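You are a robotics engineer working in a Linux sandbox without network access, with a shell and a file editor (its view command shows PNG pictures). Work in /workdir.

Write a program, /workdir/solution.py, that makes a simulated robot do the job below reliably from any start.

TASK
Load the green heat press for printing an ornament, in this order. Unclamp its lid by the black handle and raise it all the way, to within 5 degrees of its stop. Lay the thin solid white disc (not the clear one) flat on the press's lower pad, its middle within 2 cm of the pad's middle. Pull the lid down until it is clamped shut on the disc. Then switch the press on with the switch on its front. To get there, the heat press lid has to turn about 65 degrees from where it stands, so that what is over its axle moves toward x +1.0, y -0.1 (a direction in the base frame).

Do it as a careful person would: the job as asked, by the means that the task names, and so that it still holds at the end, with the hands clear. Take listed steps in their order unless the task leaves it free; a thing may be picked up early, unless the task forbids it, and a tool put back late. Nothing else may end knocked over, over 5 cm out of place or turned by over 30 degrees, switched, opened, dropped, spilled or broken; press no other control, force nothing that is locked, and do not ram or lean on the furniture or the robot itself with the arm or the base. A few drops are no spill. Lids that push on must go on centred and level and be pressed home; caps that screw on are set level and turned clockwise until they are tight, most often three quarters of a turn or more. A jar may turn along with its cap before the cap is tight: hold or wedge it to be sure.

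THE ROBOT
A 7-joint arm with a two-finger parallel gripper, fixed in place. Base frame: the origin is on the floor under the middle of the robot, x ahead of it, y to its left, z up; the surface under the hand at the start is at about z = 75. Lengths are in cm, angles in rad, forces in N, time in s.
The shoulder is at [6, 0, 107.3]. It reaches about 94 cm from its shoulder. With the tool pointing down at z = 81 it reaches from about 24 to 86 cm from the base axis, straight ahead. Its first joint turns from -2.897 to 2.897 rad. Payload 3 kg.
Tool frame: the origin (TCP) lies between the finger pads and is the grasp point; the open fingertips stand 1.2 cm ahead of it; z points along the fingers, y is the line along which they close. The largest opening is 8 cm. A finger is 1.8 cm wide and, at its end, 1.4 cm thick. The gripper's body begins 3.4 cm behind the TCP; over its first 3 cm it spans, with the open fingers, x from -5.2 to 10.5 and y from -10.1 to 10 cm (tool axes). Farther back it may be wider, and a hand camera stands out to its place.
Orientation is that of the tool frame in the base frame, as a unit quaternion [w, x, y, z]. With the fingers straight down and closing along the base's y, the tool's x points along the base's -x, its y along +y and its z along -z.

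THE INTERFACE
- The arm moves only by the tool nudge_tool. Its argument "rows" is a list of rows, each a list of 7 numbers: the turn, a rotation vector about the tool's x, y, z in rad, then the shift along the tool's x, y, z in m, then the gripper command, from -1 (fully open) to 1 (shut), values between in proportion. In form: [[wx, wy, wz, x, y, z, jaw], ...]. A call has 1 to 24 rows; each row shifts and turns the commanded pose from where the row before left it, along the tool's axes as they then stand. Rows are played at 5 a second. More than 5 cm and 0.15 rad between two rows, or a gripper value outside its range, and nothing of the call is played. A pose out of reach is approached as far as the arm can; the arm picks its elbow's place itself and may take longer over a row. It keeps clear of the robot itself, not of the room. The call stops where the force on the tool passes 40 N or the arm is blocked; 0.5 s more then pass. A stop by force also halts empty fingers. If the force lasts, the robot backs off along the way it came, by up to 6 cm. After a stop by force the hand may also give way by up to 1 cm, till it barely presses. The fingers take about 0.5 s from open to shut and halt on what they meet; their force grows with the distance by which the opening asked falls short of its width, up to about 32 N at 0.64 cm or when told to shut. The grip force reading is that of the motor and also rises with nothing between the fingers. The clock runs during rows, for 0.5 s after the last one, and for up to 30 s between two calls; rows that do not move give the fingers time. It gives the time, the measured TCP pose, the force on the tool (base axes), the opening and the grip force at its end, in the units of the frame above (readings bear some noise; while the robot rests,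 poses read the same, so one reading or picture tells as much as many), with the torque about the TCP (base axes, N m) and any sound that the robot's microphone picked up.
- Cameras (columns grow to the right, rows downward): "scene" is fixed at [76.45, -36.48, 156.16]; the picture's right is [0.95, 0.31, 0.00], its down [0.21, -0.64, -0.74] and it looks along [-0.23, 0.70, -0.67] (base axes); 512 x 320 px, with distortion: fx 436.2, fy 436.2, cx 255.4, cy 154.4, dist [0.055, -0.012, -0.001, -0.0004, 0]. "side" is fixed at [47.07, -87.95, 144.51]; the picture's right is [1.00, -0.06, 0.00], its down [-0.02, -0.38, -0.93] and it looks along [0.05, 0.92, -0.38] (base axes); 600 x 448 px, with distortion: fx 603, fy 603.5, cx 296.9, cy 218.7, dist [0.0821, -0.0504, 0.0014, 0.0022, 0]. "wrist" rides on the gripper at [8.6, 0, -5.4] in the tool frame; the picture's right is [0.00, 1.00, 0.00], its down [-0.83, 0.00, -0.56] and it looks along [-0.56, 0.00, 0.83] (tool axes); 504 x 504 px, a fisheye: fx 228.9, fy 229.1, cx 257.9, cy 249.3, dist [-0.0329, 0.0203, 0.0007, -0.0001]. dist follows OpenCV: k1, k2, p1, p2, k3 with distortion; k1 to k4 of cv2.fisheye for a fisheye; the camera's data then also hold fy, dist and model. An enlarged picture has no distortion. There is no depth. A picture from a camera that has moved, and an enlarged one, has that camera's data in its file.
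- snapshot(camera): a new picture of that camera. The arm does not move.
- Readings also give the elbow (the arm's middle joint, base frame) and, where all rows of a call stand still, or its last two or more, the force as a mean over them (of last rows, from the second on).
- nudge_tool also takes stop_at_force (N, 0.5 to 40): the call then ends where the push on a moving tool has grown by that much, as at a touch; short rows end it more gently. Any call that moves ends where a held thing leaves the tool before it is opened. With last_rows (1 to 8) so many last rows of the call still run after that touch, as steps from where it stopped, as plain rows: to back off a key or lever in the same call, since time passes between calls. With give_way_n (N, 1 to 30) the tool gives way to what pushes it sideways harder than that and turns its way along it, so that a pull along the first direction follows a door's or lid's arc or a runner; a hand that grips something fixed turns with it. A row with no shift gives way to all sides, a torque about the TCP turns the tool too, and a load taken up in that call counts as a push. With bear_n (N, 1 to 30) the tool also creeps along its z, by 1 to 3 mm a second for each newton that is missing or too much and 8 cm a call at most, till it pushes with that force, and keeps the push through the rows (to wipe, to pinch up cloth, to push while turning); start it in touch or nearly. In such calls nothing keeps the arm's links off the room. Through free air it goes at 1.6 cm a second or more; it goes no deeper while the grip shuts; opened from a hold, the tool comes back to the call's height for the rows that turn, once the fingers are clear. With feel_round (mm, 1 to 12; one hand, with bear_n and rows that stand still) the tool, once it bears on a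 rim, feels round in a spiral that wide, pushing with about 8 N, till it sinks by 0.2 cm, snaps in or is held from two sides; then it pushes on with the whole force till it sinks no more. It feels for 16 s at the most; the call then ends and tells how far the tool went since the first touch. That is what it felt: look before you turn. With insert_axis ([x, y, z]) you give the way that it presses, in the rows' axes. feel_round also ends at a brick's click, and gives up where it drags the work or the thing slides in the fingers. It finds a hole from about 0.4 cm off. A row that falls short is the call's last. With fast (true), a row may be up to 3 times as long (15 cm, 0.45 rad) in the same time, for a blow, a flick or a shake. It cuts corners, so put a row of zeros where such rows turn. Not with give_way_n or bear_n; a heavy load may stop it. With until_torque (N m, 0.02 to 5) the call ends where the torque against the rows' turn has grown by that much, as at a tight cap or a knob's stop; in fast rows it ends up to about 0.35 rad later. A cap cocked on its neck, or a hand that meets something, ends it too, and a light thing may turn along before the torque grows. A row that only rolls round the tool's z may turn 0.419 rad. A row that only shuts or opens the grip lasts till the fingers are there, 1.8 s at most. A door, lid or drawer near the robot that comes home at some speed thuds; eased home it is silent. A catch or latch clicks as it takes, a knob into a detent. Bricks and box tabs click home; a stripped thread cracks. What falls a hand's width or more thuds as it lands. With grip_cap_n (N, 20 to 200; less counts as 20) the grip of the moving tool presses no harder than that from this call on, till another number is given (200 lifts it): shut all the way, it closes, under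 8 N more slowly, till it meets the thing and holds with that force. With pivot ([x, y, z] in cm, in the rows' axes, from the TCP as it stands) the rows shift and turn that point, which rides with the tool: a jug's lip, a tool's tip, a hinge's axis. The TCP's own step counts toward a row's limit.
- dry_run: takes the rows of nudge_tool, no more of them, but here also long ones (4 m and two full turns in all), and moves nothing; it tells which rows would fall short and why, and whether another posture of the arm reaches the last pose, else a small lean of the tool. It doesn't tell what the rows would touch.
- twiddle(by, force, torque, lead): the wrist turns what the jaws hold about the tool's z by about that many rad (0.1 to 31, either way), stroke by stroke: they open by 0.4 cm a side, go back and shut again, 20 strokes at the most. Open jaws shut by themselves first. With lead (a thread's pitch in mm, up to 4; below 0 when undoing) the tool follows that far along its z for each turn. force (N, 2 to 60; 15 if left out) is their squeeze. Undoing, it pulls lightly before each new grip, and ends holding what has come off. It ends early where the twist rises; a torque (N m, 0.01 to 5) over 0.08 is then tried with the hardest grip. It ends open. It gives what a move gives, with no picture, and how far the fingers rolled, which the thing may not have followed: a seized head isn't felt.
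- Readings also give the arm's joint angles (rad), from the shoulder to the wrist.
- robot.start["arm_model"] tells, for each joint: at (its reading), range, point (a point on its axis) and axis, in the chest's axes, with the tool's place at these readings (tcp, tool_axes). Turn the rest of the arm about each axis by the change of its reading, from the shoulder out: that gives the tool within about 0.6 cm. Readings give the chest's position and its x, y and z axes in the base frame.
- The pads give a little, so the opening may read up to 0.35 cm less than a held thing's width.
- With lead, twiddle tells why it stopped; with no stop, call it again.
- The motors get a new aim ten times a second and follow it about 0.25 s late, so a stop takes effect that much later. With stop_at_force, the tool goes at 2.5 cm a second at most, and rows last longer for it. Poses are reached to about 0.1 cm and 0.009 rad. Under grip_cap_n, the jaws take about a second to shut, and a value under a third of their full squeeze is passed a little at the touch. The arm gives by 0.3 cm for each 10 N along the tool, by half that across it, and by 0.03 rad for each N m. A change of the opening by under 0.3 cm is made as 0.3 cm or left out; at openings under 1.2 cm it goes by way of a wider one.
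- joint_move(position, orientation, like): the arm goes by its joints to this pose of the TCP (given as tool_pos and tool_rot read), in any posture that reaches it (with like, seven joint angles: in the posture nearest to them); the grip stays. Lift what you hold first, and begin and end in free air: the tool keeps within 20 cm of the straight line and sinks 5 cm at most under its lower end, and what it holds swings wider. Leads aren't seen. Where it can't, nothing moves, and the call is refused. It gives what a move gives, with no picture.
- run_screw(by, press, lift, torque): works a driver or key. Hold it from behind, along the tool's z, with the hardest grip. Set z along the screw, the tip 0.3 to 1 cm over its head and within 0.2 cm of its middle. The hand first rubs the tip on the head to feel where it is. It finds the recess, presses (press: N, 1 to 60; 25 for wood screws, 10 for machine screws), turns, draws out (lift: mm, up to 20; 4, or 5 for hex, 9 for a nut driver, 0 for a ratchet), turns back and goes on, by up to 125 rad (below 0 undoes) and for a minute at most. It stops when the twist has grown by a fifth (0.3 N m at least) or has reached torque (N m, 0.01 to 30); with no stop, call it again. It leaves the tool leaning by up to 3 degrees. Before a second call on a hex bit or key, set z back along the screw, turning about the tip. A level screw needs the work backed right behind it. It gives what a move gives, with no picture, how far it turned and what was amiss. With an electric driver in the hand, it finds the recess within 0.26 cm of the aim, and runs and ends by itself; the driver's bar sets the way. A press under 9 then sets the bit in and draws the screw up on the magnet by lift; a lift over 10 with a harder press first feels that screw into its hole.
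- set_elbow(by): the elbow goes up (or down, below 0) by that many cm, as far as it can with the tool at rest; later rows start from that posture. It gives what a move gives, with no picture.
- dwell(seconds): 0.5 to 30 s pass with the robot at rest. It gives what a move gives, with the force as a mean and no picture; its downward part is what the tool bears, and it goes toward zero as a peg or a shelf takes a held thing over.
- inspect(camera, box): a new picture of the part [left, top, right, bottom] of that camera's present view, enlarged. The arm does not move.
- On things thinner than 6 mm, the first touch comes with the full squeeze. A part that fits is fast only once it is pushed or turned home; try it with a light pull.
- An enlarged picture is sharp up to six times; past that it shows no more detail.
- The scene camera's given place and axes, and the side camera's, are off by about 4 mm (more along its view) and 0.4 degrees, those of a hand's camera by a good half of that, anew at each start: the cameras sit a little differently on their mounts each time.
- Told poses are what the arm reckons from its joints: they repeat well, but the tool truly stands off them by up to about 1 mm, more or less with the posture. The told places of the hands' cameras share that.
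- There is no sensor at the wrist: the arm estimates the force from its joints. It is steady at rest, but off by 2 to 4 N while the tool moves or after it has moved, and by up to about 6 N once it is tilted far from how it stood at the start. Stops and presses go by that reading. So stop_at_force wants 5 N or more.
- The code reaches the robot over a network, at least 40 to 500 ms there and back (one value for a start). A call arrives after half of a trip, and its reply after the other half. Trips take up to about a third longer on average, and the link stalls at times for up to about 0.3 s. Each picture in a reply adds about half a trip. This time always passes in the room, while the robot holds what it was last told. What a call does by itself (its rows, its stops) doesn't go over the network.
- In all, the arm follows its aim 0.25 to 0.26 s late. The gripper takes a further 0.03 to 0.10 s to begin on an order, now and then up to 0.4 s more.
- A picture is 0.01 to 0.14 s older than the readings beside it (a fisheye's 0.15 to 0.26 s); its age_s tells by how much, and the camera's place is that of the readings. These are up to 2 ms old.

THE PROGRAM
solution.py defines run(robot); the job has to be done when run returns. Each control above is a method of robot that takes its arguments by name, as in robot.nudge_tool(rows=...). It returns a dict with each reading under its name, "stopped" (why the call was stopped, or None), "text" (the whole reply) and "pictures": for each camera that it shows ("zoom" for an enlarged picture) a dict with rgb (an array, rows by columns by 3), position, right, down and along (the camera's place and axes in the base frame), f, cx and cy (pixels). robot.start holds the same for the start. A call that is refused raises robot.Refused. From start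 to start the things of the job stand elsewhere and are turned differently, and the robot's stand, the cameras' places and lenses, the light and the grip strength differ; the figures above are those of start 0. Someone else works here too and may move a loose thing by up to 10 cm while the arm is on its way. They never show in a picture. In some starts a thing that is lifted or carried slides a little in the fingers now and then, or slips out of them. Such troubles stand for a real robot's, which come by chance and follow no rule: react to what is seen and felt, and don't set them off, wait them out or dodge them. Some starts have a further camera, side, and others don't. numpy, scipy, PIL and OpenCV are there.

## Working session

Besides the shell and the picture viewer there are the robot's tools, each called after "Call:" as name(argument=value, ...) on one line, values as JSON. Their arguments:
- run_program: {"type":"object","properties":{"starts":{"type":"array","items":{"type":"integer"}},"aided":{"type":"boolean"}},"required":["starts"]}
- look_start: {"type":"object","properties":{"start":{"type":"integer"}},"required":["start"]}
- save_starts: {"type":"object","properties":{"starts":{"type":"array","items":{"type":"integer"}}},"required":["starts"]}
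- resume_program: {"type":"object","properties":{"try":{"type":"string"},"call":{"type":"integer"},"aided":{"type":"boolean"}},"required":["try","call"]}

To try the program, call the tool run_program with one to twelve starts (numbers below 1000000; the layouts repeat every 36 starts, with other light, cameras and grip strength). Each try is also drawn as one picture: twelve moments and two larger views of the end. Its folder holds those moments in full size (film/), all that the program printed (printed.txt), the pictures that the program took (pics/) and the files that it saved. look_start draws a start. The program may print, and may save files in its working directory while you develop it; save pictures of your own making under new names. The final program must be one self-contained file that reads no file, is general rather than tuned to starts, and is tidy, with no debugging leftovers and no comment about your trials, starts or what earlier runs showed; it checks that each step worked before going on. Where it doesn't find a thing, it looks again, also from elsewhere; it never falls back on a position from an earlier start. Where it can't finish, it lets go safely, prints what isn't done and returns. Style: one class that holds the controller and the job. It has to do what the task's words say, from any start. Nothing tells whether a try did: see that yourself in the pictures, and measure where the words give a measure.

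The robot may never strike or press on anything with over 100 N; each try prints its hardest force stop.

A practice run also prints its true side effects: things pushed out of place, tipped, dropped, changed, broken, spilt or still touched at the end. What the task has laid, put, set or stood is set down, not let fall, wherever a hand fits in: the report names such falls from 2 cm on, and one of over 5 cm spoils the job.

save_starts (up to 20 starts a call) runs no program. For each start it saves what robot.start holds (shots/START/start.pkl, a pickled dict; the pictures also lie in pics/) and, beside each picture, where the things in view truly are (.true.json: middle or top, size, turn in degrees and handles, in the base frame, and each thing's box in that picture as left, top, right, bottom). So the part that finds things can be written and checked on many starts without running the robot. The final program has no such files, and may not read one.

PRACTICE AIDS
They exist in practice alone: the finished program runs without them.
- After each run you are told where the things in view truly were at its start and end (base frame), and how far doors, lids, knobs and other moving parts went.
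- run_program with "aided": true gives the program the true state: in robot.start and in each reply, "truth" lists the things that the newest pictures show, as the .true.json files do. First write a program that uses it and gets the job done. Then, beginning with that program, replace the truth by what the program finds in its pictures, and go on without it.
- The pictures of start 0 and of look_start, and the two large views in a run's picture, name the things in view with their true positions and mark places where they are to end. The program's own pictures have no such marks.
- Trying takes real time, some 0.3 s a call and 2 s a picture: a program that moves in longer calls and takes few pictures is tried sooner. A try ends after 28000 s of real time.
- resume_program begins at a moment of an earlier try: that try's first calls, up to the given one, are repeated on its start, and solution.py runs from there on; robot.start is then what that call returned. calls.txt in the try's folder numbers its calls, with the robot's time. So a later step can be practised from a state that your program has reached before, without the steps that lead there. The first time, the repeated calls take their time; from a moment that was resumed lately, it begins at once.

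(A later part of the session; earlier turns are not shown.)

Call:
run_program(starts=[300,301,302,303,304,305,306,307,308,309,310,311])

```text
start 300: the program ran to its end; ended at 155 s after 87 calls; force stops 0; side effects: none; picture: runs/037_start300/film.png
truly, at the start (base frame, cm): heat press lid middle [74.9, 38.2, 84.0], turned to -0.0 degrees (shut 0.0, open 65.0); white print blank middle [52.7, -10.5, 75.1], turned 131.0 degrees; heat press switch middle [64.5, 34.4, 77.1], slid to 0.0 (shut 0.0, open 1.4); engraver switch middle [73.3, -1.3, 95.0], slid to 0.0 (shut 0.0, open 1.4)
truly, at the end (base frame, cm): heat press lid middle [74.9, 38.1, 84.1], turned to 0.1 degrees (shut 0.0, open 65.0); white print blank middle [74.0, 37.8, 81.1], turned 131.0 degrees; heat press switch middle [64.4, 32.8, 77.1], slid to 1.4 (shut 0.0, open 1.4); heat press middle [80.3, 37.9, 81.2], turned -92.0 degrees; start key middle [78.0, 4.0, 98.7], slid to -0.0 (shut 0.0, open 0.2); engraver switch middle [73.3, -1.3, 95.0], slid to 0.0 (shut 0.0, open 1.4)
truly, parts that move: heat press lid turns from 0 (shut) to 65 (open) degrees: -0 at the start, -0 to 65 on the way, 0.1 at the end; heat press switch slides from 0 (shut) to 14 (open) mm: 0 at the start, 0 to 14 on the way, 14 at the end; engraver switch slides from 0 (shut) to 14 (open) mm: 0 at the start, 0 to 0 on the way, 0 at the end; start key slides from 0 (shut) to 2 (open) mm: -0 at the start, -0 to -0 on the way, -0 at the end; engraver drawer slides from 0 (shut) to 155 (open) mm: 0 at the start, 0 to 0 on the way, 0 at the end; turntable switch slides from 0 (shut) to 14 (open) mm: 0 at the start, 0 to 0 on the way, 0 at the end; turntable plate turns from 0 (shut)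 to 360 (open) degrees: 0 at the start, 0 to 0 on the way, 0 at the end; kitchen scale tare button slides from 0 (shut) to 2 (open) mm: -0 at the start, -0 to -0 on the way, -0 at the end
The disc is clamped in the press and the press is on.

start 301: the program ran to its end; ended at 145 s after 82 calls; force stops 0; side effects: none; picture: runs/037_start301/film.png
truly, at the start (base frame, cm): heat press lid middle [68.6, 32.0, 84.0], turned to -0.0 degrees (shut 0.0, open 65.0); white print blank middle [43.9, 23.5, 75.1], turned -94.0 degrees; heat press switch middle [58.4, 27.7, 77.1], slid to 0.0 (shut 0.0, open 1.4)
truly, at the end (base frame, cm): heat press lid middle [68.6, 32.0, 84.1], turned to 0.1 degrees (shut 0.0, open 65.0); white print blank middle [67.5, 31.2, 81.1], turned -94.0 degrees; heat press switch middle [58.4, 26.3, 77.1], slid to 1.4 (shut 0.0, open 1.4); heat press middle [74.0, 32.0, 81.2], turned -90.0 degrees; start key middle [73.0, 4.0, 98.7], slid to -0.0 (shut 0.0, open 0.2); engraver switch middle [68.3, -1.3, 95.0], slid to 0.0 (shut 0.0, open 1.4); laser engraver middle [79.0, 4.0, 86.8], turned -90.0 degrees; clear acrylic blank middle [59.5, -6.5, 75.1], turned -90.0 degrees; engraver drawer middle [76.5, 4.0, 78.1], slid to 0.0 (shut 0.0, open 15.5)
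truly, parts that move: heat press lid turns from 0 (shut) to 65 (open) degrees: -0 at the start, -0 to 65 on the way, 0.1 at the end; heat press switch slides from 0 (shut) to 14 (open) mm: 0 at the start, 0 to 14 on the way, 14 at the end; engraver switch slides from 0 (shut) to 14 (open) mm: 0 at the start, 0 to 0 on the way, 0 at the end; start key slides from 0 (shut) to 2 (open) mm: -0 at the start, -0 to -0 on the way, -0 at the end; engraver drawer slides from 0 (shut) to 155 (open) mm: 0 at the start, 0 to 0 on the way, 0 at the end; turntable switch slides from 0 (shut) to 14 (open) mm: 0 at the start, 0 to 0 on the way, 0 at the end; turntable plate turns from 0 (shut) to 360 (open) degrees: 0 at the start, 0 to 0 on the way, 0 at the end
The disc is clamped in the press and the press is on.

start 302: the program ran to its end; ended at 154 s after 88 calls; force stops 0; side effects: none; picture: runs/037_start302/film.png
truly, at the start (base frame, cm): heat press lid middle [80.5, 33.7, 84.0], turned to -0.0 degrees (shut 0.0, open 65.0); white print blank middle [59.8, 26.9, 75.1], turned 14.0 degrees; heat press switch middle [70.7, 28.3, 77.1], slid to 0.0 (shut 0.0, open 1.4); engraver switch middle [78.3, -1.3, 95.0], slid to 0.0 (shut 0.0, open 1.4)
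truly, at the end (base frame, cm): heat press lid middle [80.4, 33.6, 84.1], turned to 0.1 degrees (shut 0.0, open 65.0); white print blank middle [79.5, 32.9, 81.1], turned 14.0 degrees; heat press switch middle [70.9, 26.8, 77.1], slid to 1.4 (shut 0.0, open 1.4); heat press middle [85.8, 34.2, 81.2], turned -84.0 degrees; start key middle [83.0, 4.0, 98.7], slid to -0.0 (shut 0.0, open 0.2); engraver switch middle [78.3, -1.3, 95.0], slid to 0.0 (shut 0.0, open 1.4); laser engraver middle [89.0, 4.0, 86.8], turned -90.0 degrees; engraver drawer middle [86.5, 4.0, 78.1], slid to 0.0 (shut 0.0, open 15.5); clear acrylic blank middle [69.5, -6.5, 75.1], turned -90.0 degrees
truly, parts that move: heat press lid turns from 0 (shut) to 65 (open) degrees: -0 at the start, -0 to 65 on the way, 0.1 at the end; heat press switch slides from 0 (shut) to 14 (open) mm: 0 at the start, 0 to 14 on the way, 14 at the end; engraver switch slides from 0 (shut) to 14 (open) mm: 0 at the start, 0 to 0 on the way, 0 at the end; start key slides from 0 (shut) to 2 (open) mm: -0 at the start, -0 to -0 on the way, -0 at the end; engraver drawer slides from 0 (shut) to 155 (open) mm: 0 at the start, 0 to 0 on the way, 0 at the end; turntable plate turns from 0 (shut) to 360 (open) degrees: 0 at the start, 0 to 0 on the way, 0 at the end
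The disc is clamped in the press and the press is on.

start 303: the program ran to its end; ended at 204 s after 103 calls; force stops 0; side effects: none; picture: runs/037_start303/film.png
truly, at the start (base frame, cm): heat press lid middle [73.8, 39.0, 84.0], turned to -0.0 degrees (shut 0.0, open 65.0); white print blank middle [54.8, -9.3, 75.1], turned 54.0 degrees; heat press switch middle [63.4, 35.2, 77.1], slid to 0.0 (shut 0.0, open 1.4)
truly, at the end (base frame, cm): heat press lid middle [73.8, 38.9, 84.1], turned to 0.1 degrees (shut 0.0, open 65.0); white print blank middle [72.8, 38.6, 81.1], turned 54.0 degrees; heat press switch middle [63.3, 33.6, 77.1], slid to 1.4 (shut 0.0, open 1.4); heat press middle [79.1, 38.7, 81.2], turned -92.0 degrees; start key middle [78.0, 4.0, 98.7], slid to -0.0 (shut 0.0, open 0.2); engraver switch middle [73.3, -1.3, 95.0], slid to 0.0 (shut 0.0, open 1.4)
truly, parts that move: heat press lid turns from 0 (shut) to 65 (open) degrees: -0 at the start, -0 to 65 on the way, 0.1 at the end; heat press switch slides from 0 (shut) to 14 (open) mm: 0 at the start, 0 to 14 on the way, 14 at the end; start key slides from 0 (shut) to 2 (open) mm: -0 at the start, -0 to -0 on the way, -0 at the end; engraver switch slides from 0 (shut) to 14 (open) mm: 0 at the start, 0 to 0 on the way, 0 at the end; engraver drawer slides from 0 (shut) to 155 (open) mm: 0 at the start, 0 to 0 on the way, 0 at the end; turntable switch slides from 0 (shut) to 14 (open) mm: 0 at the start, 0 to 0 on the way, 0 at the end; turntable plate turns from 0 (shut) to 360 (open) degrees: 0 at the start, 0 to 0 on the way, 0 at the end; kitchen scale tare button slides from 0 (shut) to 2 (open) mm: -0 at the start, -0 to -0 on the way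, -0 at the end
The disc has left the fingers; looking for it again.
The disc is clamped in the press and the press is on.

start 304: the program ran to its end; ended at 198 s after 111 calls; force stops 0; side effects: none; picture: runs/037_start304/film.png
truly, at the start (base frame, cm): heat press lid middle [82.6, -23.3, 84.0], turned to -0.0 degrees (shut 0.0, open 65.0); white print blank middle [36.8, -30.4, 75.1], turned -111.0 degrees; heat press switch middle [72.9, -17.8, 77.1], slid to 0.0 (shut 0.0, open 1.4)
truly, at the end (base frame, cm): heat press lid middle [82.5, -23.3, 84.1], turned to 0.1 degrees (shut 0.0, open 65.0); white print blank middle [81.6, -22.8, 81.1], turned -109.0 degrees; heat press switch middle [71.7, -18.7, 77.1], slid to 1.4 (shut 0.0, open 1.4); heat press middle [85.8, -27.6, 81.2], turned -142.0 degrees; start key middle [65.1, -52.3, 98.7], slid to -0.0 (shut 0.0, open 0.2)
truly, parts that move: heat press lid turns from 0 (shut) to 65 (open) degrees: -0 at the start, -0 to 65 on the way, 0.1 at the end; heat press switch slides from 0 (shut) to 14 (open) mm: 0 at the start, 0 to 14 on the way, 14 at the end; engraver switch slides from 0 (shut) to 14 (open) mm: 0 at the start, 0 to 0 on the way, 0 at the end; start key slides from 0 (shut) to 2 (open) mm: -0 at the start, -0 to -0 on the way, -0 at the end; engraver drawer slides from 0 (shut) to 155 (open) mm: 0 at the start, 0 to 0 on the way, 0 at the end; turntable switch slides from 0 (shut) to 14 (open) mm: 0 at the start, 0 to 0 on the way, 0 at the end; turntable plate turns from 0 (shut) to 360 (open) degrees: 0 at the start, 0 to 0 on the way, 0 at the end; kitchen scale tare button slides from 0 (shut) to 2 (open) mm: -0 at the start, -0 to -0 on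 the way, -0 at the end
The disc has left the fingers; looking for it again.
The disc is clamped in the press and the press is on.

start 305: the program ran to its end; ended at 151 s after 82 calls; force stops 0; side effects: none; picture: runs/037_start305/film.png
truly, at the start (base frame, cm): heat press lid middle [71.4, 29.1, 84.0], turned to -0.0 degrees (shut 0.0, open 65.0); white print blank middle [45.1, 0.0, 75.1], turned 8.0 degrees; heat press switch middle [61.4, 24.3, 77.1], slid to 0.0 (shut 0.0, open 1.4); engraver switch middle [73.4, -1.3, 95.0], slid to 0.0 (shut 0.0, open 1.4); start key middle [78.0, 4.0, 98.7], slid to -0.0 (shut 0.0, open 0.2)
truly, at the end (base frame, cm): heat press lid middle [71.4, 29.0, 84.1], turned to 0.1 degrees (shut 0.0, open 65.0); white print blank middle [70.6, 28.3, 81.1], turned 9.0 degrees; heat press switch middle [61.4, 22.8, 77.1], slid to 1.4 (shut 0.0, open 1.4); heat press middle [76.8, 29.2, 81.2], turned -87.0 degrees; engraver switch middle [73.4, -1.3, 95.0], slid to 0.0 (shut 0.0, open 1.4); start key middle [78.0, 4.0, 98.7], slid to -0.0 (shut 0.0, open 0.2); clear acrylic blank middle [64.5, -6.5, 75.1], turned -90.0 degrees; laser engraver middle [84.0, 4.0, 86.8], turned -90.0 degrees; engraver drawer middle [81.5, 4.0, 78.1], slid to 0.0 (shut 0.0, open 15.5)
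truly, parts that move: heat press lid turns from 0 (shut) to 65 (open) degrees: -0 at the start, -0 to 65 on the way, 0.1 at the end; heat press switch slides from 0 (shut) to 14 (open) mm: 0 at the start, 0 to 14 on the way, 14 at the end; engraver switch slides from 0 (shut) to 14 (open) mm: 0 at the start, 0 to 0 on the way, 0 at the end; start key slides from 0 (shut) to 2 (open) mm: -0 at the start, -0 to -0 on the way, -0 at the end; engraver drawer slides from 0 (shut) to 155 (open) mm: 0 at the start, 0 to 0 on the way, 0 at the end; turntable switch slides from 0 (shut) to 14 (open) mm: 0 at the start, 0 to 0 on the way, 0 at the end; turntable plate turns from 0 (shut) to 360 (open) degrees: 0 at the start, 0 to 0 on the way, 0 at the end
The disc is clamped in the press and the press is on.

start 306: the program ran to its end; ended at 180 s after 82 calls; force stops 0; side effects: none; picture: runs/037_start306/film.png
truly, at the start (base frame, cm): heat press lid middle [73.6, 37.0, 84.0], turned to -0.0 degrees (shut 0.0, open 65.0); white print blank middle [58.5, 32.1, 75.1], turned 52.0 degrees; heat press switch middle [63.4, 32.7, 77.1], slid to 0.0 (shut 0.0, open 1.4); engraver switch middle [73.4, 3.7, 95.0], slid to 0.0 (shut 0.0, open 1.4); start key middle [78.0, 9.0, 98.7], slid to -0.0 (shut 0.0, open 0.2); clear acrylic blank middle [64.5, -1.5, 75.1], turned -90.0 degrees
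truly, at the end (base frame, cm): heat press lid middle [73.6, 36.9, 84.1], turned to 0.1 degrees (shut 0.0, open 65.0); white print blank middle [72.5, 36.4, 81.1], turned 53.0 degrees; heat press switch middle [63.3, 31.1, 77.1], slid to 1.4 (shut 0.0, open 1.4); heat press middle [78.9, 36.9, 81.2], turned -90.0 degrees; start key middle [78.0, 9.0, 98.7], slid to -0.0 (shut 0.0, open 0.2); engraver switch middle [73.4, 3.7, 95.0], slid to 0.0 (shut 0.0, open 1.4); laser engraver middle [84.0, 9.0, 86.8], turned -90.0 degrees; clear acrylic blank middle [64.5, -1.5, 75.1], turned -90.0 degrees; engraver drawer middle [81.5, 9.0, 78.1], slid to 0.0 (shut 0.0, open 15.5)
truly, parts that move: heat press lid turns from 0 (shut) to 65 (open) degrees: -0 at the start, -0 to 64.1 on the way, 0.1 at the end; heat press switch slides from 0 (shut) to 14 (open) mm: 0 at the start, 0 to 14 on the way, 14 at the end; engraver switch slides from 0 (shut) to 14 (open) mm: 0 at the start, 0 to 0 on the way, 0 at the end; start key slides from 0 (shut) to 2 (open) mm: -0 at the start, -0 to -0 on the way, -0 at the end; engraver drawer slides from 0 (shut) to 155 (open) mm: 0 at the start, 0 to 0 on the way, 0 at the end; turntable switch slides from 0 (shut) to 14 (open) mm: 0 at the start, 0 to 0 on the way, 0 at the end; turntable plate turns from 0 (shut) to 360 (open) degrees: 0 at the start, 0 to 0 on the way, 0 at the end
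The disc is clamped in the press and the press is on.

start 307: the program ran to its end; ended at 200 s after 118 calls; force stops 0; side effects: none; picture: runs/037_start307/film.png
truly, at the start (base frame, cm): heat press lid middle [68.6, 32.0, 84.0], turned to -0.0 degrees (shut 0.0, open 65.0); white print blank middle [34.9, 24.0, 75.1], turned -54.0 degrees; heat press switch middle [58.4, 27.7, 77.1], slid to 0.0 (shut 0.0, open 1.4); engraver switch middle [68.3, -1.3, 95.0], slid to 0.0 (shut 0.0, open 1.4); start key middle [73.0, 4.0, 98.7], slid to -0.0 (shut 0.0, open 0.2); laser engraver middle [79.0, 4.0, 86.8], turned -90.0 degrees; clear acrylic blank middle [59.5, -6.5, 75.1], turned -90.0 degrees; engraver drawer middle [76.5, 4.0, 78.1], slid to 0.0 (shut 0.0, open 15.5)
truly, at the end (base frame, cm): heat press lid middle [68.6, 31.9, 84.1], turned to 0.1 degrees (shut 0.0, open 65.0); white print blank middle [67.5, 31.4, 81.1], turned -56.0 degrees; heat press switch middle [58.3, 26.1, 77.1], slid to 1.4 (shut 0.0, open 1.4); heat press middle [74.0, 31.9, 81.2], turned -90.0 degrees; start key middle [73.0, 4.0, 98.7], slid to -0.0 (shut 0.0, open 0.2); engraver switch middle [68.3, -1.3, 95.0], slid to 0.0 (shut 0.0, open 1.4); laser engraver middle [79.0, 4.0, 86.8], turned -90.0 degrees; clear acrylic blank middle [59.5, -6.5, 75.1], turned -90.0 degrees; engraver drawer middle [76.5, 4.0, 78.1], slid to 0.0 (shut 0.0, open 15.5)
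truly, parts that move: heat press lid turns from 0 (shut) to 65 (open) degrees: -0 at the start, -0 to 65 on the way, 0.1 at the end; heat press switch slides from 0 (shut) to 14 (open) mm: 0 at the start, 0 to 14 on the way, 14 at the end; engraver switch slides from 0 (shut) to 14 (open) mm: 0 at the start, 0 to 0 on the way, 0 at the end; start key slides from 0 (shut) to 2 (open) mm: -0 at the start, -0 to -0 on the way, -0 at the end; engraver drawer slides from 0 (shut) to 155 (open) mm: 0 at the start, 0 to 0 on the way, 0 at the end; turntable switch slides from 0 (shut) to 14 (open) mm: 0 at the start, 0 to 0 on the way, 0 at the end; turntable plate turns from 0 (shut) to 360 (open) degrees: 0 at the start, 0 to 0 on the way, 0 at the end
The disc has left the fingers; looking for it again.
The disc is clamped in the press and the press is on.

start 308: the program ran to its end; ended at 182 s after 83 calls; force stops 0; side effects: none; picture: runs/037_start308/film.png
truly, at the start (base frame, cm): heat press lid middle [73.6, 32.0, 84.0], turned to -0.0 degrees (shut 0.0, open 65.0); white print blank middle [52.6, 19.3, 75.1], turned -97.0 degrees; heat press switch middle [63.4, 27.7, 77.1], slid to 0.0 (shut 0.0, open 1.4)
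truly, at the end (base frame, cm): heat press lid middle [73.6, 32.0, 84.1], turned to 0.1 degrees (shut 0.0, open 65.0); white print blank middle [72.7, 31.4, 81.1], turned -97.0 degrees; heat press switch middle [63.3, 26.3, 77.1], slid to 1.4 (shut 0.0, open 1.4); heat press middle [79.0, 32.0, 81.2], turned -90.0 degrees; start key middle [78.0, 4.0, 98.7], slid to -0.0 (shut 0.0, open 0.2); engraver switch middle [73.4, -1.3, 95.0], slid to 0.0 (shut 0.0, open 1.4); laser engraver middle [84.0, 4.0, 86.8], turned -90.0 degrees; clear acrylic blank middle [64.5, -6.5, 75.1], turned -90.0 degrees; engraver drawer middle [81.5, 4.0, 78.1], slid to 0.0 (shut 0.0, open 15.5)
truly, parts that move: heat press lid turns from 0 (shut) to 65 (open) degrees: -0 at the start, -0 to 65 on the way, 0.1 at the end; heat press switch slides from 0 (shut) to 14 (open) mm: 0 at the start, 0 to 14 on the way, 14 at the end; engraver switch slides from 0 (shut) to 14 (open) mm: 0 at the start, 0 to 0 on the way, 0 at the end; start key slides from 0 (shut) to 2 (open) mm: -0 at the start, -0 to -0 on the way, -0 at the end; engraver drawer slides from 0 (shut) to 155 (open) mm: 0 at the start, 0 to 0 on the way, 0 at the end; turntable switch slides from 0 (shut) to 14 (open) mm: 0 at the start, 0 to 0 on the way, 0 at the end; turntable plate turns from 0 (shut) to 360 (open) degrees: 0 at the start, 0 to 0 on the way, 0 at the end
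The disc is clamped in the press and the press is on.

start 309: the program ran to its end; ended at 172 s after 103 calls; force stops 0; side effects: none; picture: runs/037_start309/film.png
truly, at the start (base frame, cm): heat press lid middle [73.6, 37.0, 84.0], turned to -0.0 degrees (shut 0.0, open 65.0); white print blank middle [46.7, 3.2, 75.1], turned 158.0 degrees; heat press switch middle [63.4, 32.7, 77.1], slid to 0.0 (shut 0.0, open 1.4)
truly, at the end (base frame, cm): heat press lid middle [73.6, 36.9, 84.1], turned to 0.1 degrees (shut 0.0, open 65.0); white print blank middle [72.6, 36.6, 81.1], turned 170.0 degrees; heat press switch middle [63.3, 31.2, 77.1], slid to 1.4 (shut 0.0, open 1.4); heat press middle [79.0, 36.9, 81.2], turned -90.0 degrees; start key middle [78.0, 9.0, 98.7], slid to -0.0 (shut 0.0, open 0.2); engraver switch middle [73.4, 3.7, 95.0], slid to 0.0 (shut 0.0, open 1.4); laser engraver middle [84.0, 9.0, 86.8], turned -90.0 degrees; clear acrylic blank middle [64.5, -1.5, 75.1], turned -90.0 degrees; engraver drawer middle [81.5, 9.0, 78.1], slid to 0.0 (shut 0.0, open 15.5)
truly, parts that move: heat press lid turns from 0 (shut) to 65 (open) degrees: -0 at the start, -0 to 65 on the way, 0.1 at the end; heat press switch slides from 0 (shut) to 14 (open) mm: 0 at the start, 0 to 14 on the way, 14 at the end; engraver switch slides from 0 (shut) to 14 (open) mm: 0 at the start, 0 to 0 on the way, 0 at the end; start key slides from 0 (shut) to 2 (open) mm: -0 at the start, -0 to -0 on the way, -0 at the end; engraver drawer slides from 0 (shut) to 155 (open) mm: 0 at the start, 0 to 0 on the way, 0 at the end; turntable switch slides from 0 (shut) to 14 (open) mm: 0 at the start, 0 to 0 on the way, 0 at the end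; turntable plate turns from 0 (shut) to 360 (open) degrees: 0 at the start, 0 to 0 on the way, 0 at the end
The disc has left the fingers; looking for it again.
The disc is clamped in the press and the press is on.

start 310: the program ran to its end; ended at 177 s after 81 calls; force stops 0; side effects: none; picture: runs/037_start310/film.png
truly, at the start (base frame, cm): heat press lid middle [73.6, 32.0, 84.0], turned to -0.0 degrees (shut 0.0, open 65.0); white print blank middle [45.3, -7.8, 75.1], turned 59.0 degrees; heat press switch middle [63.4, 27.7, 77.1], slid to 0.0 (shut 0.0, open 1.4); engraver switch middle [73.3, -1.3, 95.0], slid to 0.0 (shut 0.0, open 1.4); start key middle [78.0, 4.0, 98.7], slid to -0.0 (shut 0.0, open 0.2)
truly, at the end (base frame, cm): heat press lid middle [73.6, 32.0, 84.1], turned to 0.1 degrees (shut 0.0, open 65.0); white print blank middle [72.7, 31.6, 81.1], turned 59.0 degrees; heat press switch middle [63.4, 26.3, 77.1], slid to 1.4 (shut 0.0, open 1.4); heat press middle [79.0, 32.0, 81.2], turned -90.0 degrees; start key middle [78.0, 4.0, 98.7], slid to -0.0 (shut 0.0, open 0.2); engraver switch middle [73.3, -1.3, 95.0], slid to 0.0 (shut 0.0, open 1.4); laser engraver middle [84.0, 4.0, 86.8], turned -90.0 degrees; clear acrylic blank middle [64.5, -6.5, 75.1], turned -90.0 degrees; engraver drawer middle [81.5, 4.0, 78.1], slid to 0.0 (shut 0.0, open 15.5)
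truly, parts that move: heat press lid turns from 0 (shut) to 65 (open) degrees: -0 at the start, -0 to 65 on the way, 0.1 at the end; heat press switch slides from 0 (shut) to 14 (open) mm: 0 at the start, 0 to 14 on the way, 14 at the end; engraver switch slides from 0 (shut) to 14 (open) mm: 0 at the start, 0 to 0 on the way, 0 at the end; start key slides from 0 (shut) to 2 (open) mm: -0 at the start, -0 to -0 on the way, -0 at the end; engraver drawer slides from 0 (shut) to 155 (open) mm: 0 at the start, 0 to 0 on the way, 0 at the end; turntable switch slides from 0 (shut) to 14 (open) mm: 0 at the start, 0 to 0 on the way, 0 at the end; turntable plate turns from 0 (shut) to 360 (open) degrees: 0 at the start, 0 to 0 on the way, 0 at the end; kitchen scale tare button slides from 0 (shut) to 2 (open) mm: -0 at the start, -0 to -0 on the way, -0 at the end
The disc is clamped in the press and the press is on.

start 311: the program ran to its end; ended at 143 s after 81 calls; force stops 0; side effects: none; picture: runs/037_start311/film.png
truly, at the start (base frame, cm): heat press lid middle [73.1, 31.4, 84.0], turned to -0.0 degrees (shut 0.0, open 65.0); white print blank middle [47.9, 24.2, 75.1], turned -92.0 degrees; heat press switch middle [62.8, 27.4, 77.1], slid to 0.0 (shut 0.0, open 1.4); engraver switch middle [73.4, -1.3, 95.0], slid to 0.0 (shut 0.0, open 1.4); start key middle [78.0, 4.0, 98.7], slid to -0.0 (shut 0.0, open 0.2); turntable switch middle [62.8, -19.3, 76.7], slid to 0.0 (shut 0.0, open 1.4)
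truly, at the end (base frame, cm): heat press lid middle [73.1, 31.3, 84.1], turned to 0.1 degrees (shut 0.0, open 65.0); white print blank middle [72.3, 30.8, 81.1], turned -92.0 degrees; heat press switch middle [62.7, 25.8, 77.1], slid to 1.4 (shut 0.0, open 1.4); heat press middle [78.5, 31.2, 81.2], turned -91.0 degrees; start key middle [78.0, 4.0, 98.7], slid to -0.0 (shut 0.0, open 0.2); engraver switch middle [73.4, -1.3, 95.0], slid to 0.0 (shut 0.0, open 1.4); laser engraver middle [84.0, 4.0, 86.8], turned -90.0 degrees; clear acrylic blank middle [64.5, -6.5, 75.1], turned -90.0 degrees; engraver drawer middle [81.5, 4.0, 78.1], slid to 0.0 (shut 0.0, open 15.5)
truly, parts that move: heat press lid turns from 0 (shut) to 65 (open) degrees: -0 at the start, -0 to 65 on the way, 0.1 at the end; heat press switch slides from 0 (shut) to 14 (open) mm: 0 at the start, 0 to 14 on the way, 14 at the end; engraver switch slides from 0 (shut) to 14 (open) mm: 0 at the start, 0 to 0 on the way, 0 at the end; start key slides from 0 (shut) to 2 (open) mm: -0 at the start, -0 to -0 on the way, -0 at the end; turntable switch slides from 0 (shut) to 14 (open) mm: 0 at the start, 0 to 0 on the way, 0 at the end; engraver drawer slides from 0 (shut) to 155 (open) mm: 0 at the start, 0 to 0 on the way, 0 at the end; turntable plate turns from 0 (shut) to 360 (open) degrees: 0 at the start, 0 to 0 on the way, 0 at the end
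The disc is clamped in the press and the press is on.
```

Call:
run_program(starts=[312,313,314,315,316,317,318,319,320,321,322,323])

```text
start 312: the program ran to its end; ended at 142 s after 81 calls; force stops 0; side effects: none; picture: runs/038_start312/film.png
truly, at the start (base frame, cm): heat press lid middle [68.6, 32.0, 84.0], turned to -0.0 degrees (shut 0.0, open 65.0); white print blank middle [40.3, 28.9, 75.1], turned 177.0 degrees; heat press switch middle [58.4, 27.7, 77.1], slid to 0.0 (shut 0.0, open 1.4)
truly, at the end (base frame, cm): heat press lid middle [68.6, 31.9, 84.1], turned to 0.1 degrees (shut 0.0, open 65.0); white print blank middle [67.8, 31.5, 81.1], turned 177.0 degrees; heat press switch middle [58.3, 26.1, 77.1], slid to 1.4 (shut 0.0, open 1.4); heat press middle [74.0, 31.9, 81.2], turned -90.0 degrees; start key middle [73.0, 4.0, 98.7], slid to -0.0 (shut 0.0, open 0.2); engraver switch middle [68.3, -1.3, 95.0], slid to 0.0 (shut 0.0, open 1.4); laser engraver middle [79.0, 4.0, 86.8], turned -90.0 degrees; clear acrylic blank middle [59.5, -6.5, 75.1], turned -90.0 degrees; engraver drawer middle [76.5, 4.0, 78.1], slid to 0.0 (shut 0.0, open 15.5)
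truly, parts that move: heat press lid turns from 0 (shut) to 65 (open) degrees: -0 at the start, -0 to 65 on the way, 0.1 at the end; heat press switch slides from 0 (shut) to 14 (open) mm: 0 at the start, 0 to 14 on the way, 14 at the end; engraver switch slides from 0 (shut) to 14 (open) mm: 0 at the start, 0 to 0 on the way, 0 at the end; start key slides from 0 (shut) to 2 (open) mm: -0 at the start, -0 to -0 on the way, -0 at the end; engraver drawer slides from 0 (shut) to 155 (open) mm: 0 at the start, 0 to 0 on the way, 0 at the end; turntable plate turns from 0 (shut) to 360 (open) degrees: 0 at the start, 0 to 0 on the way, 0 at the end
The disc is clamped in the press and the press is on.

start 313: the program ran to its end; ended at 172 s after 88 calls; force stops 0; side effects: none; picture: runs/038_start313/film.png
truly, at the start (base frame, cm): heat press lid middle [25.9, 71.1, 84.0], turned to -0.0 degrees (shut 0.0, open 65.0); white print blank middle [26.6, 32.0, 75.1], turned -131.0 degrees; heat press pad top [25.5, 70.7, 81.0], turned -45.0 degrees; heat press switch middle [21.7, 60.8, 77.1], slid to 0.0 (shut 0.0, open 1.4); engraver switch middle [49.3, 47.4, 95.0], slid to 0.0 (shut 0.0, open 1.4); start key middle [48.8, 54.4, 98.7], slid to -0.0 (shut 0.0, open 0.2); turntable switch middle [54.6, 27.3, 76.7], slid to 0.0 (shut 0.0, open 1.4)
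truly, at the end (base frame, cm): heat press lid middle [25.9, 71.1, 84.1], turned to 0.1 degrees (shut 0.0, open 65.0); white print blank middle [25.8, 69.9, 81.1], turned -130.0 degrees; heat press switch middle [22.7, 59.9, 77.1], slid to 1.4 (shut 0.0, open 1.4); heat press middle [29.7, 75.0, 81.2], turned -45.0 degrees; start key middle [48.8, 54.4, 98.7], slid to -0.0 (shut 0.0, open 0.2); engraver switch middle [49.3, 47.4, 95.0], slid to 0.0 (shut 0.0, open 1.4); laser engraver middle [53.0, 58.7, 86.8], turned -45.0 degrees; clear acrylic blank middle [46.7, 37.5, 75.1], turned -45.0 degrees; engraver drawer middle [51.2, 56.9, 78.1], slid to 0.0 (shut 0.0, open 15.5)
truly, parts that move: heat press lid turns from 0 (shut) to 65 (open) degrees: -0 at the start, -0 to 65 on the way, 0.1 at the end; heat press switch slides from 0 (shut) to 14 (open) mm: 0 at the start, 0 to 14 on the way, 14 at the end; engraver switch slides from 0 (shut) to 14 (open) mm: 0 at the start, 0 to 0 on the way, 0 at the end; start key slides from 0 (shut) to 2 (open) mm: -0 at the start, -0 to -0 on the way, -0 at the end; turntable switch slides from 0 (shut) to 14 (open) mm: 0 at the start, 0 to 0 on the way, 0 at the end; engraver drawer slides from 0 (shut) to 155 (open) mm: 0 at the start, 0 to 0 on the way, 0 at the end; turntable plate turns from 0 (shut) to 360 (open) degrees: 0 at the start, 0 to 0 on the way, 0 at the end; kitchen scale tare button slides from 0 (shut) to 2 (open) mm: -0 at the start, -0 to -0 on the way, -0 at the end
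The disc is clamped in the press and the press is on.

start 314: the program ran to its end; ended at 149 s after 81 calls; force stops 0; side effects: none; picture: runs/038_start314/film.png
truly, at the start (base frame, cm): heat press lid middle [70.5, 27.8, 84.0], turned to -0.0 degrees (shut 0.0, open 65.0); white print blank middle [48.6, 25.7, 75.1], turned -92.0 degrees; heat press switch middle [60.0, 24.3, 77.1], slid to 0.0 (shut 0.0, open 1.4); start key middle [78.0, 4.0, 98.7], slid to -0.0 (shut 0.0, open 0.2); engraver switch middle [73.4, -1.3, 95.0], slid to 0.0 (shut 0.0, open 1.4); laser engraver middle [84.0, 4.0, 86.8], turned -90.0 degrees
truly, at the end (base frame, cm): heat press lid middle [70.5, 27.8, 84.1], turned to 0.1 degrees (shut 0.0, open 65.0); white print blank middle [69.6, 27.3, 81.1], turned -92.0 degrees; heat press switch middle [59.9, 22.8, 77.1], slid to 1.4 (shut 0.0, open 1.4); heat press middle [75.9, 27.4, 81.2], turned -94.0 degrees; engraver switch middle [73.4, -1.3, 95.0], slid to 0.0 (shut 0.0, open 1.4); start key middle [78.0, 4.0, 98.7], slid to -0.0 (shut 0.0, open 0.2); clear acrylic blank middle [64.5, -6.5, 75.1], turned -90.0 degrees; laser engraver middle [84.0, 4.0, 86.8], turned -90.0 degrees; engraver drawer middle [81.5, 4.0, 78.1], slid to 0.0 (shut 0.0, open 15.5)
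truly, parts that move: heat press lid turns from 0 (shut) to 65 (open) degrees: -0 at the start, -0 to 65 on the way, 0.1 at the end; heat press switch slides from 0 (shut) to 14 (open) mm: 0 at the start, 0 to 14 on the way, 14 at the end; start key slides from 0 (shut) to 2 (open) mm: -0 at the start, -0 to -0 on the way, -0 at the end; engraver switch slides from 0 (shut) to 14 (open) mm: 0 at the start, 0 to 0 on the way, 0 at the end; engraver drawer slides from 0 (shut) to 155 (open) mm: 0 at the start, 0 to 0 on the way, 0 at the end; turntable switch slides from 0 (shut) to 14 (open) mm: 0 at the start, 0 to 0 on the way, 0 at the end; turntable plate turns from 0 (shut) to 360 (open) degrees: 0 at the start, 0 to 0 on the way, 0 at the end
The disc is clamped in the press and the press is on.

start 315: the program ran to its end; ended at 165 s after 99 calls; force stops 0; side effects: none; picture: runs/038_start315/film.png
truly, at the start (base frame, cm): heat press lid middle [74.7, -29.4, 84.0], turned to -0.0 degrees (shut 0.0, open 65.0); white print blank middle [59.1, -16.3, 75.1], turned -38.0 degrees; heat press switch middle [64.4, -25.2, 77.1], slid to 0.0 (shut 0.0, open 1.4); engraver switch middle [51.0, -52.8, 95.0], slid to 0.0 (shut 0.0, open 1.4); start key middle [58.0, -52.3, 98.7], slid to -0.0 (shut 0.0, open 0.2)
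truly, at the end (base frame, cm): heat press lid middle [74.6, -29.4, 84.1], turned to 0.1 degrees (shut 0.0, open 65.0); white print blank middle [73.7, -29.2, 81.1], turned -107.0 degrees; heat press switch middle [63.3, -26.3, 77.1], slid to 1.4 (shut 0.0, open 1.4); heat press middle [78.4, -33.2, 81.2], turned -135.0 degrees; start key middle [58.0, -52.3, 98.7], slid to -0.0 (shut 0.0, open 0.2); engraver switch middle [51.0, -52.8, 95.0], slid to 0.0 (shut 0.0, open 1.4); laser engraver middle [62.2, -56.6, 86.8], turned -135.0 degrees; clear acrylic blank middle [41.0, -50.2, 75.1], turned -135.0 degrees; engraver drawer middle [60.4, -54.8, 78.1], slid to 0.0 (shut 0.0, open 15.5)
truly, parts that move: heat press lid turns from 0 (shut) to 65 (open) degrees: -0 at the start, -0 to 65 on the way, 0.1 at the end; heat press switch slides from 0 (shut) to 14 (open) mm: 0 at the start, 0 to 14 on the way, 14 at the end; engraver switch slides from 0 (shut) to 14 (open) mm: 0 at the start, 0 to 0 on the way, 0 at the end; start key slides from 0 (shut) to 2 (open) mm: -0 at the start, -0 to -0 on the way, -0 at the end; engraver drawer slides from 0 (shut) to 155 (open) mm: 0 at the start, 0 to 0 on the way, 0 at the end; turntable switch slides from 0 (shut) to 14 (open) mm: 0 at the start, 0 to 0 on the way, 0 at the end; turntable plate turns from 0 (shut) to 360 (open) degrees: 0 at the start, 0 to 0 on the way, 0 at the end
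The disc is clamped in the press and the press is on.

start 316: the program ran to its end; ended at 242 s after 118 calls; force stops 0; side effects: none; picture: runs/038_start316/film.png
truly, at the start (base frame, cm): heat press lid middle [78.6, 32.0, 84.0], turned to -0.0 degrees (shut 0.0, open 65.0); white print blank middle [62.5, 2.9, 75.1], turned 150.0 degrees; heat press switch middle [68.4, 27.7, 77.1], slid to 0.0 (shut 0.0, open 1.4); engraver switch middle [78.4, -1.3, 95.0], slid to 0.0 (shut 0.0, open 1.4); start key middle [83.0, 4.0, 98.7], slid to -0.0 (shut 0.0, open 0.2)
truly, at the end (base frame, cm): heat press lid middle [78.6, 31.9, 84.1], turned to 0.1 degrees (shut 0.0, open 65.0); white print blank middle [77.7, 31.2, 81.1], turned 146.0 degrees; heat press switch middle [68.3, 26.2, 77.1], slid to 1.4 (shut 0.0, open 1.4); heat press middle [84.0, 32.0, 81.2], turned -90.0 degrees; start key middle [83.0, 4.0, 98.7], slid to -0.0 (shut 0.0, open 0.2); engraver switch middle [78.4, -1.3, 95.0], slid to 0.0 (shut 0.0, open 1.4); laser engraver middle [89.0, 4.0, 86.8], turned -90.0 degrees; clear acrylic blank middle [69.5, -6.5, 75.1], turned -90.0 degrees; engraver drawer middle [86.5, 4.0, 78.1], slid to 0.0 (shut 0.0, open 15.5)
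truly, parts that move: heat press lid turns from 0 (shut) to 65 (open) degrees: -0 at the start, -0 to 65 on the way, 0.1 at the end; heat press switch slides from 0 (shut) to 14 (open) mm: 0 at the start, 0 to 14 on the way, 14 at the end; engraver switch slides from 0 (shut) to 14 (open) mm: 0 at the start, 0 to 0 on the way, 0 at the end; start key slides from 0 (shut) to 2 (open) mm: -0 at the start, -0 to -0 on the way, -0 at the end; engraver drawer slides from 0 (shut) to 155 (open) mm: 0 at the start, 0 to 0 on the way, 0 at the end; turntable switch slides from 0 (shut) to 14 (open) mm: 0 at the start, 0 to 0 on the way, 0 at the end; turntable plate turns from 0 (shut) to 360 (open) degrees: 0 at the start, 0 to 0 on the way, 0 at the end
The disc has left the fingers; looking for it again.
The disc is clamped in the press and the press is on.

start 317: the program ran to its end; ended at 154 s after 82 calls; force stops 0; side effects: none; picture: runs/038_start317/film.png
truly, at the start (base frame, cm): heat press lid middle [78.6, 37.0, 84.0], turned to -0.0 degrees (shut 0.0, open 65.0); white print blank middle [63.6, 17.8, 75.1], turned -74.0 degrees; heat press switch middle [68.4, 32.7, 77.1], slid to 0.0 (shut 0.0, open 1.4); engraver switch middle [78.4, 3.7, 95.0], slid to 0.0 (shut 0.0, open 1.4); start key middle [83.0, 9.0, 98.7], slid to -0.0 (shut 0.0, open 0.2)
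truly, at the end (base frame, cm): heat press lid middle [78.6, 36.9, 84.1], turned to 0.1 degrees (shut 0.0, open 65.0); white print blank middle [77.7, 36.4, 81.1], turned -75.0 degrees; heat press switch middle [68.3, 31.2, 77.1], slid to 1.4 (shut 0.0, open 1.4); heat press middle [84.0, 37.0, 81.2], turned -90.0 degrees; start key middle [83.0, 9.0, 98.7], slid to -0.0 (shut 0.0, open 0.2); engraver switch middle [78.4, 3.7, 95.0], slid to 0.0 (shut 0.0, open 1.4); laser engraver middle [89.0, 9.0, 86.8], turned -90.0 degrees; clear acrylic blank middle [69.5, -1.5, 75.1], turned -90.0 degrees; engraver drawer middle [86.5, 9.0, 78.1], slid to 0.0 (shut 0.0, open 15.5)
truly, parts that move: heat press lid turns from 0 (shut) to 65 (open) degrees: -0 at the start, -0 to 65 on the way, 0.1 at the end; heat press switch slides from 0 (shut) to 14 (open) mm: 0 at the start, 0 to 14 on the way, 14 at the end; engraver switch slides from 0 (shut) to 14 (open) mm: 0 at the start, 0 to 0 on the way, 0 at the end; start key slides from 0 (shut) to 2 (open) mm: -0 at the start, -0 to -0 on the way, -0 at the end; engraver drawer slides from 0 (shut) to 155 (open) mm: 0 at the start, 0 to 0 on the way, 0 at the end; turntable switch slides from 0 (shut) to 14 (open) mm: 0 at the start, 0 to 0 on the way, 0 at the end; turntable plate turns from 0 (shut) to 360 (open) degrees: 0 at the start, 0 to 0 on the way, 0 at the end
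The disc is clamped in the press and the press is on.

start 318: the program ran to its end; ended at 143 s after 82 calls; force stops 0; side effects: none; picture: runs/038_start318/film.png
truly, at the start (base frame, cm): heat press lid middle [78.6, 37.0, 84.0], turned to -0.0 degrees (shut 0.0, open 65.0); white print blank middle [57.3, 19.8, 75.1], turned 41.0 degrees; heat press switch middle [68.4, 32.7, 77.1], slid to 0.0 (shut 0.0, open 1.4)
truly, at the end (base frame, cm): heat press lid middle [78.6, 36.9, 84.1], turned to 0.1 degrees (shut 0.0, open 65.0); white print blank middle [77.7, 36.2, 81.1], turned 41.0 degrees; heat press switch middle [68.3, 31.2, 77.1], slid to 1.4 (shut 0.0, open 1.4); heat press middle [84.0, 37.0, 81.2], turned -90.0 degrees; start key middle [83.0, 9.0, 98.7], slid to -0.0 (shut 0.0, open 0.2); engraver switch middle [78.4, 3.7, 95.0], slid to 0.0 (shut 0.0, open 1.4); laser engraver middle [89.0, 9.0, 86.8], turned -90.0 degrees; clear acrylic blank middle [69.5, -1.5, 75.1], turned -90.0 degrees; engraver drawer middle [86.5, 9.0, 78.1], slid to 0.0 (shut 0.0, open 15.5)
truly, parts that move: heat press lid turns from 0 (shut) to 65 (open) degrees: -0 at the start, -0 to 65 on the way, 0.1 at the end; heat press switch slides from 0 (shut) to 14 (open) mm: 0 at the start, 0 to 14 on the way, 14 at the end; engraver switch slides from 0 (shut) to 14 (open) mm: 0 at the start, 0 to 0 on the way, 0 at the end; start key slides from 0 (shut) to 2 (open) mm: -0 at the start, -0 to -0 on the way, -0 at the end; engraver drawer slides from 0 (shut) to 155 (open) mm: 0 at the start, 0 to 0 on the way, 0 at the end; turntable plate turns from 0 (shut) to 360 (open) degrees: 0 at the start, 0 to 0 on the way, 0 at the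 end; turntable switch slides from 0 (shut) to 14 (open) mm: 0 at the start, 0 to 0 on the way, 0 at the end
The disc is clamped in the press and the press is on.

start 319: the program ran to its end; ended at 188 s after 105 calls; force stops 0; side effects: none; picture: runs/038_start319/film.png
truly, at the start (base frame, cm): heat press lid middle [73.6, 37.0, 84.0], turned to -0.0 degrees (shut 0.0, open 65.0); white print blank middle [36.7, -2.4, 75.1], turned 160.0 degrees; heat press switch middle [63.4, 32.7, 77.1], slid to 0.0 (shut 0.0, open 1.4); engraver switch middle [73.4, 3.7, 95.0], slid to 0.0 (shut 0.0, open 1.4); start key middle [78.0, 9.0, 98.7], slid to -0.0 (shut 0.0, open 0.2)
truly, at the end (base frame, cm): heat press lid middle [73.6, 36.9, 84.1], turned to 0.1 degrees (shut 0.0, open 65.0); white print blank middle [72.7, 36.4, 81.1], turned 160.0 degrees; heat press switch middle [63.3, 31.1, 77.1], slid to 1.4 (shut 0.0, open 1.4); heat press middle [79.0, 36.9, 81.2], turned -90.0 degrees; start key middle [78.0, 9.0, 98.7], slid to -0.0 (shut 0.0, open 0.2); engraver switch middle [73.4, 3.7, 95.0], slid to 0.0 (shut 0.0, open 1.4); laser engraver middle [84.0, 9.0, 86.8], turned -90.0 degrees; clear acrylic blank middle [64.5, -1.5, 75.1], turned -90.0 degrees; engraver drawer middle [81.5, 9.0, 78.1], slid to 0.0 (shut 0.0, open 15.5)
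truly, parts that move: heat press lid turns from 0 (shut) to 65 (open) degrees: -0 at the start, -0 to 65 on the way, 0.1 at the end; heat press switch slides from 0 (shut) to 14 (open) mm: 0 at the start, 0 to 14 on the way, 14 at the end; engraver switch slides from 0 (shut) to 14 (open) mm: 0 at the start, 0 to 0 on the way, 0 at the end; start key slides from 0 (shut) to 2 (open) mm: -0 at the start, -0 to -0 on the way, -0 at the end; engraver drawer slides from 0 (shut) to 155 (open) mm: 0 at the start, 0 to 0 on the way, 0 at the end; turntable switch slides from 0 (shut) to 14 (open) mm: 0 at the start, 0 to 0 on the way, 0 at the end; turntable plate turns from 0 (shut) to 360 (open) degrees: 0 at the start, 0 to 0 on the way, 0 at the end; kitchen scale tare button slides from 0 (shut) to 2 (open) mm: -0 at the start, -0 to -0 on the way, -0 at the end
The disc is clamped in the press and the press is on.

start 320: the program ran to its end; ended at 183 s after 104 calls; force stops 0; side effects: none; picture: runs/038_start320/film.png
truly, at the start (base frame, cm): heat press lid middle [75.3, 39.1, 84.0], turned to -0.0 degrees (shut 0.0, open 65.0); white print blank middle [57.4, -1.6, 75.1], turned -81.0 degrees; heat press switch middle [64.8, 35.4, 77.1], slid to 0.0 (shut 0.0, open 1.4); engraver switch middle [78.4, 3.7, 95.0], slid to 0.0 (shut 0.0, open 1.4)
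truly, at the end (base frame, cm): heat press lid middle [75.3, 39.0, 84.1], turned to 0.1 degrees (shut 0.0, open 65.0); white print blank middle [74.2, 38.6, 81.1], turned -82.0 degrees; heat press switch middle [64.7, 33.8, 77.1], slid to 1.4 (shut 0.0, open 1.4); heat press middle [80.6, 38.7, 81.2], turned -93.0 degrees; start key middle [83.0, 9.0, 98.7], slid to -0.0 (shut 0.0, open 0.2); engraver switch middle [78.4, 3.7, 95.0], slid to 0.0 (shut 0.0, open 1.4)
truly, parts that move: heat press lid turns from 0 (shut) to 65 (open) degrees: -0 at the start, -0 to 65 on the way, 0.1 at the end; heat press switch slides from 0 (shut) to 14 (open) mm: 0 at the start, 0 to 14 on the way, 14 at the end; engraver switch slides from 0 (shut) to 14 (open) mm: 0 at the start, 0 to 0 on the way, 0 at the end; start key slides from 0 (shut) to 2 (open) mm: -0 at the start, -0 to -0 on the way, -0 at the end; engraver drawer slides from 0 (shut) to 155 (open) mm: 0 at the start, 0 to 0 on the way, 0 at the end; turntable switch slides from 0 (shut) to 14 (open) mm: 0 at the start, 0 to 0 on the way, 0 at the end; turntable plate turns from 0 (shut) to 360 (open) degrees: 0 at the start, 0 to 0 on the way, 0 at the end; kitchen scale tare button slides from 0 (shut) to 2 (open) mm: -0 at the start, -0 to -0 on the way, -0 at the end
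The disc has left the fingers; looking for it again.
The disc is clamped in the press and the press is on.

start 321: the program ran to its end; ended at 149 s after 82 calls; force stops 0; side effects: none; picture: runs/038_start321/film.png
truly, at the start (base frame, cm): heat press lid middle [73.6, 37.0, 84.0], turned to -0.0 degrees (shut 0.0, open 65.0); white print blank middle [44.1, 33.2, 75.1], turned 129.0 degrees; heat press switch middle [63.4, 32.7, 77.1], slid to 0.0 (shut 0.0, open 1.4); engraver switch middle [73.4, 3.7, 95.0], slid to 0.0 (shut 0.0, open 1.4); turntable switch middle [62.8, -14.3, 76.7], slid to 0.0 (shut 0.0, open 1.4); start key middle [78.0, 9.0, 98.7], slid to -0.0 (shut 0.0, open 0.2)
truly, at the end (base frame, cm): heat press lid middle [73.6, 36.9, 84.1], turned to 0.1 degrees (shut 0.0, open 65.0); white print blank middle [72.7, 36.4, 81.1], turned 125.0 degrees; heat press switch middle [63.3, 31.2, 77.1], slid to 1.4 (shut 0.0, open 1.4); heat press middle [79.0, 36.9, 81.2], turned -90.0 degrees; start key middle [78.0, 9.0, 98.7], slid to -0.0 (shut 0.0, open 0.2); engraver switch middle [73.4, 3.7, 95.0], slid to 0.0 (shut 0.0, open 1.4); laser engraver middle [84.0, 9.0, 86.8], turned -90.0 degrees; clear acrylic blank middle [64.5, -1.5, 75.1], turned -90.0 degrees; engraver drawer middle [81.5, 9.0, 78.1], slid to 0.0 (shut 0.0, open 15.5)
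truly, parts that move: heat press lid turns from 0 (shut) to 65 (open) degrees: -0 at the start, -0 to 65 on the way, 0.1 at the end; heat press switch slides from 0 (shut) to 14 (open) mm: 0 at the start, 0 to 14 on the way, 14 at the end; engraver switch slides from 0 (shut) to 14 (open) mm: 0 at the start, 0 to 0 on the way, 0 at the end; turntable switch slides from 0 (shut) to 14 (open) mm: 0 at the start, 0 to 0 on the way, 0 at the end; start key slides from 0 (shut) to 2 (open) mm: -0 at the start, -0 to -0 on the way, -0 at the end; engraver drawer slides from 0 (shut) to 155 (open) mm: 0 at the start, 0 to 0 on the way, 0 at the end; turntable plate turns from 0 (shut) to 360 (open) degrees: 0 at the start, 0 to 0 on the way, 0 at the end
The disc is clamped in the press and the press is on.

start 322: the program ran to its end; ended at 153 s after 82 calls; force stops 0; side effects: none; picture: runs/038_start322/film.png
truly, at the start (base frame, cm): heat press lid middle [75.6, 35.7, 84.0], turned to -0.0 degrees (shut 0.0, open 65.0); white print blank middle [43.3, 18.0, 75.1], turned -140.0 degrees; heat press switch middle [64.8, 32.8, 77.1], slid to 0.0 (shut 0.0, open 1.4); engraver switch middle [73.4, -1.3, 95.0], slid to 0.0 (shut 0.0, open 1.4); start key middle [78.0, 4.0, 98.7], slid to -0.0 (shut 0.0, open 0.2)
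truly, at the end (base frame, cm): heat press lid middle [75.5, 35.6, 84.1], turned to 0.1 degrees (shut 0.0, open 65.0); white print blank middle [74.3, 35.1, 81.1], turned -140.0 degrees; heat press switch middle [64.6, 31.2, 77.1], slid to 1.4 (shut 0.0, open 1.4); heat press middle [80.8, 34.9, 81.2], turned -97.0 degrees; start key middle [78.0, 4.0, 98.7], slid to -0.0 (shut 0.0, open 0.2); engraver switch middle [73.4, -1.3, 95.0], slid to 0.0 (shut 0.0, open 1.4); laser engraver middle [84.0, 4.0, 86.8], turned -90.0 degrees
truly, parts that move: heat press lid turns from 0 (shut) to 65 (open) degrees: -0 at the start, -0 to 65 on the way, 0.1 at the end; heat press switch slides from 0 (shut) to 14 (open) mm: 0 at the start, 0 to 14 on the way, 14 at the end; engraver switch slides from 0 (shut) to 14 (open) mm: 0 at the start, 0 to 0 on the way, 0 at the end; start key slides from 0 (shut) to 2 (open) mm: -0 at the start, -0 to -0 on the way, -0 at the end; engraver drawer slides from 0 (shut) to 155 (open) mm: 0 at the start, 0 to 0 on the way, 0 at the end; turntable switch slides from 0 (shut) to 14 (open) mm: 0 at the start, 0 to 0 on the way, 0 at the end
The disc is clamped in the press and the press is on.

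start 323: the program ran to its end; ended at 146 s after 81 calls; force stops 0; side effects: none; picture: runs/038_start323/film.png
truly, at the start (base frame, cm): heat press lid middle [65.7, 34.2, 84.0], turned to -0.0 degrees (shut 0.0, open 65.0); white print blank middle [40.3, 11.7, 75.1], turned 47.0 degrees; heat press switch middle [55.1, 30.8, 77.1], slid to 0.0 (shut 0.0, open 1.4); engraver switch middle [68.4, 3.7, 95.0], slid to 0.0 (shut 0.0, open 1.4)
truly, at the end (base frame, cm): heat press lid middle [65.7, 34.1, 84.1], turned to 0.1 degrees (shut 0.0, open 65.0); white print blank middle [64.2, 34.0, 81.1], turned 48.0 degrees; heat press switch middle [55.0, 29.2, 77.1], slid to 1.4 (shut 0.0, open 1.4); heat press middle [71.0, 33.7, 81.2], turned -94.0 degrees; start key middle [73.0, 9.0, 98.7], slid to -0.0 (shut 0.0, open 0.2); engraver switch middle [68.4, 3.7, 95.0], slid to 0.0 (shut 0.0, open 1.4); clear acrylic blank middle [59.5, -1.5, 75.1], turned -90.0 degrees; laser engraver middle [79.0, 9.0, 86.8], turned -90.0 degrees; engraver drawer middle [76.5, 9.0, 78.1], slid to 0.0 (shut 0.0, open 15.5)
truly, parts that move: heat press lid turns from 0 (shut) to 65 (open) degrees: -0 at the start, -0 to 65 on the way, 0.1 at the end; heat press switch slides from 0 (shut) to 14 (open) mm: 0 at the start, 0 to 14 on the way, 14 at the end; engraver switch slides from 0 (shut) to 14 (open) mm: 0 at the start, 0 to 0 on the way, 0 at the end; start key slides from 0 (shut) to 2 (open) mm: -0 at the start, -0 to -0 on the way, -0 at the end; engraver drawer slides from 0 (shut) to 155 (open) mm: 0 at the start, 0 to 0 on the way, 0 at the end; turntable switch slides from 0 (shut) to 14 (open) mm: 0 at the start, 0 to 0 on the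 way, 0 at the end; turntable plate turns from 0 (shut) to 360 (open) degrees: 0 at the start, 0 to 0 on the way, 0 at the end
The disc is clamped in the press and the press is on.
```

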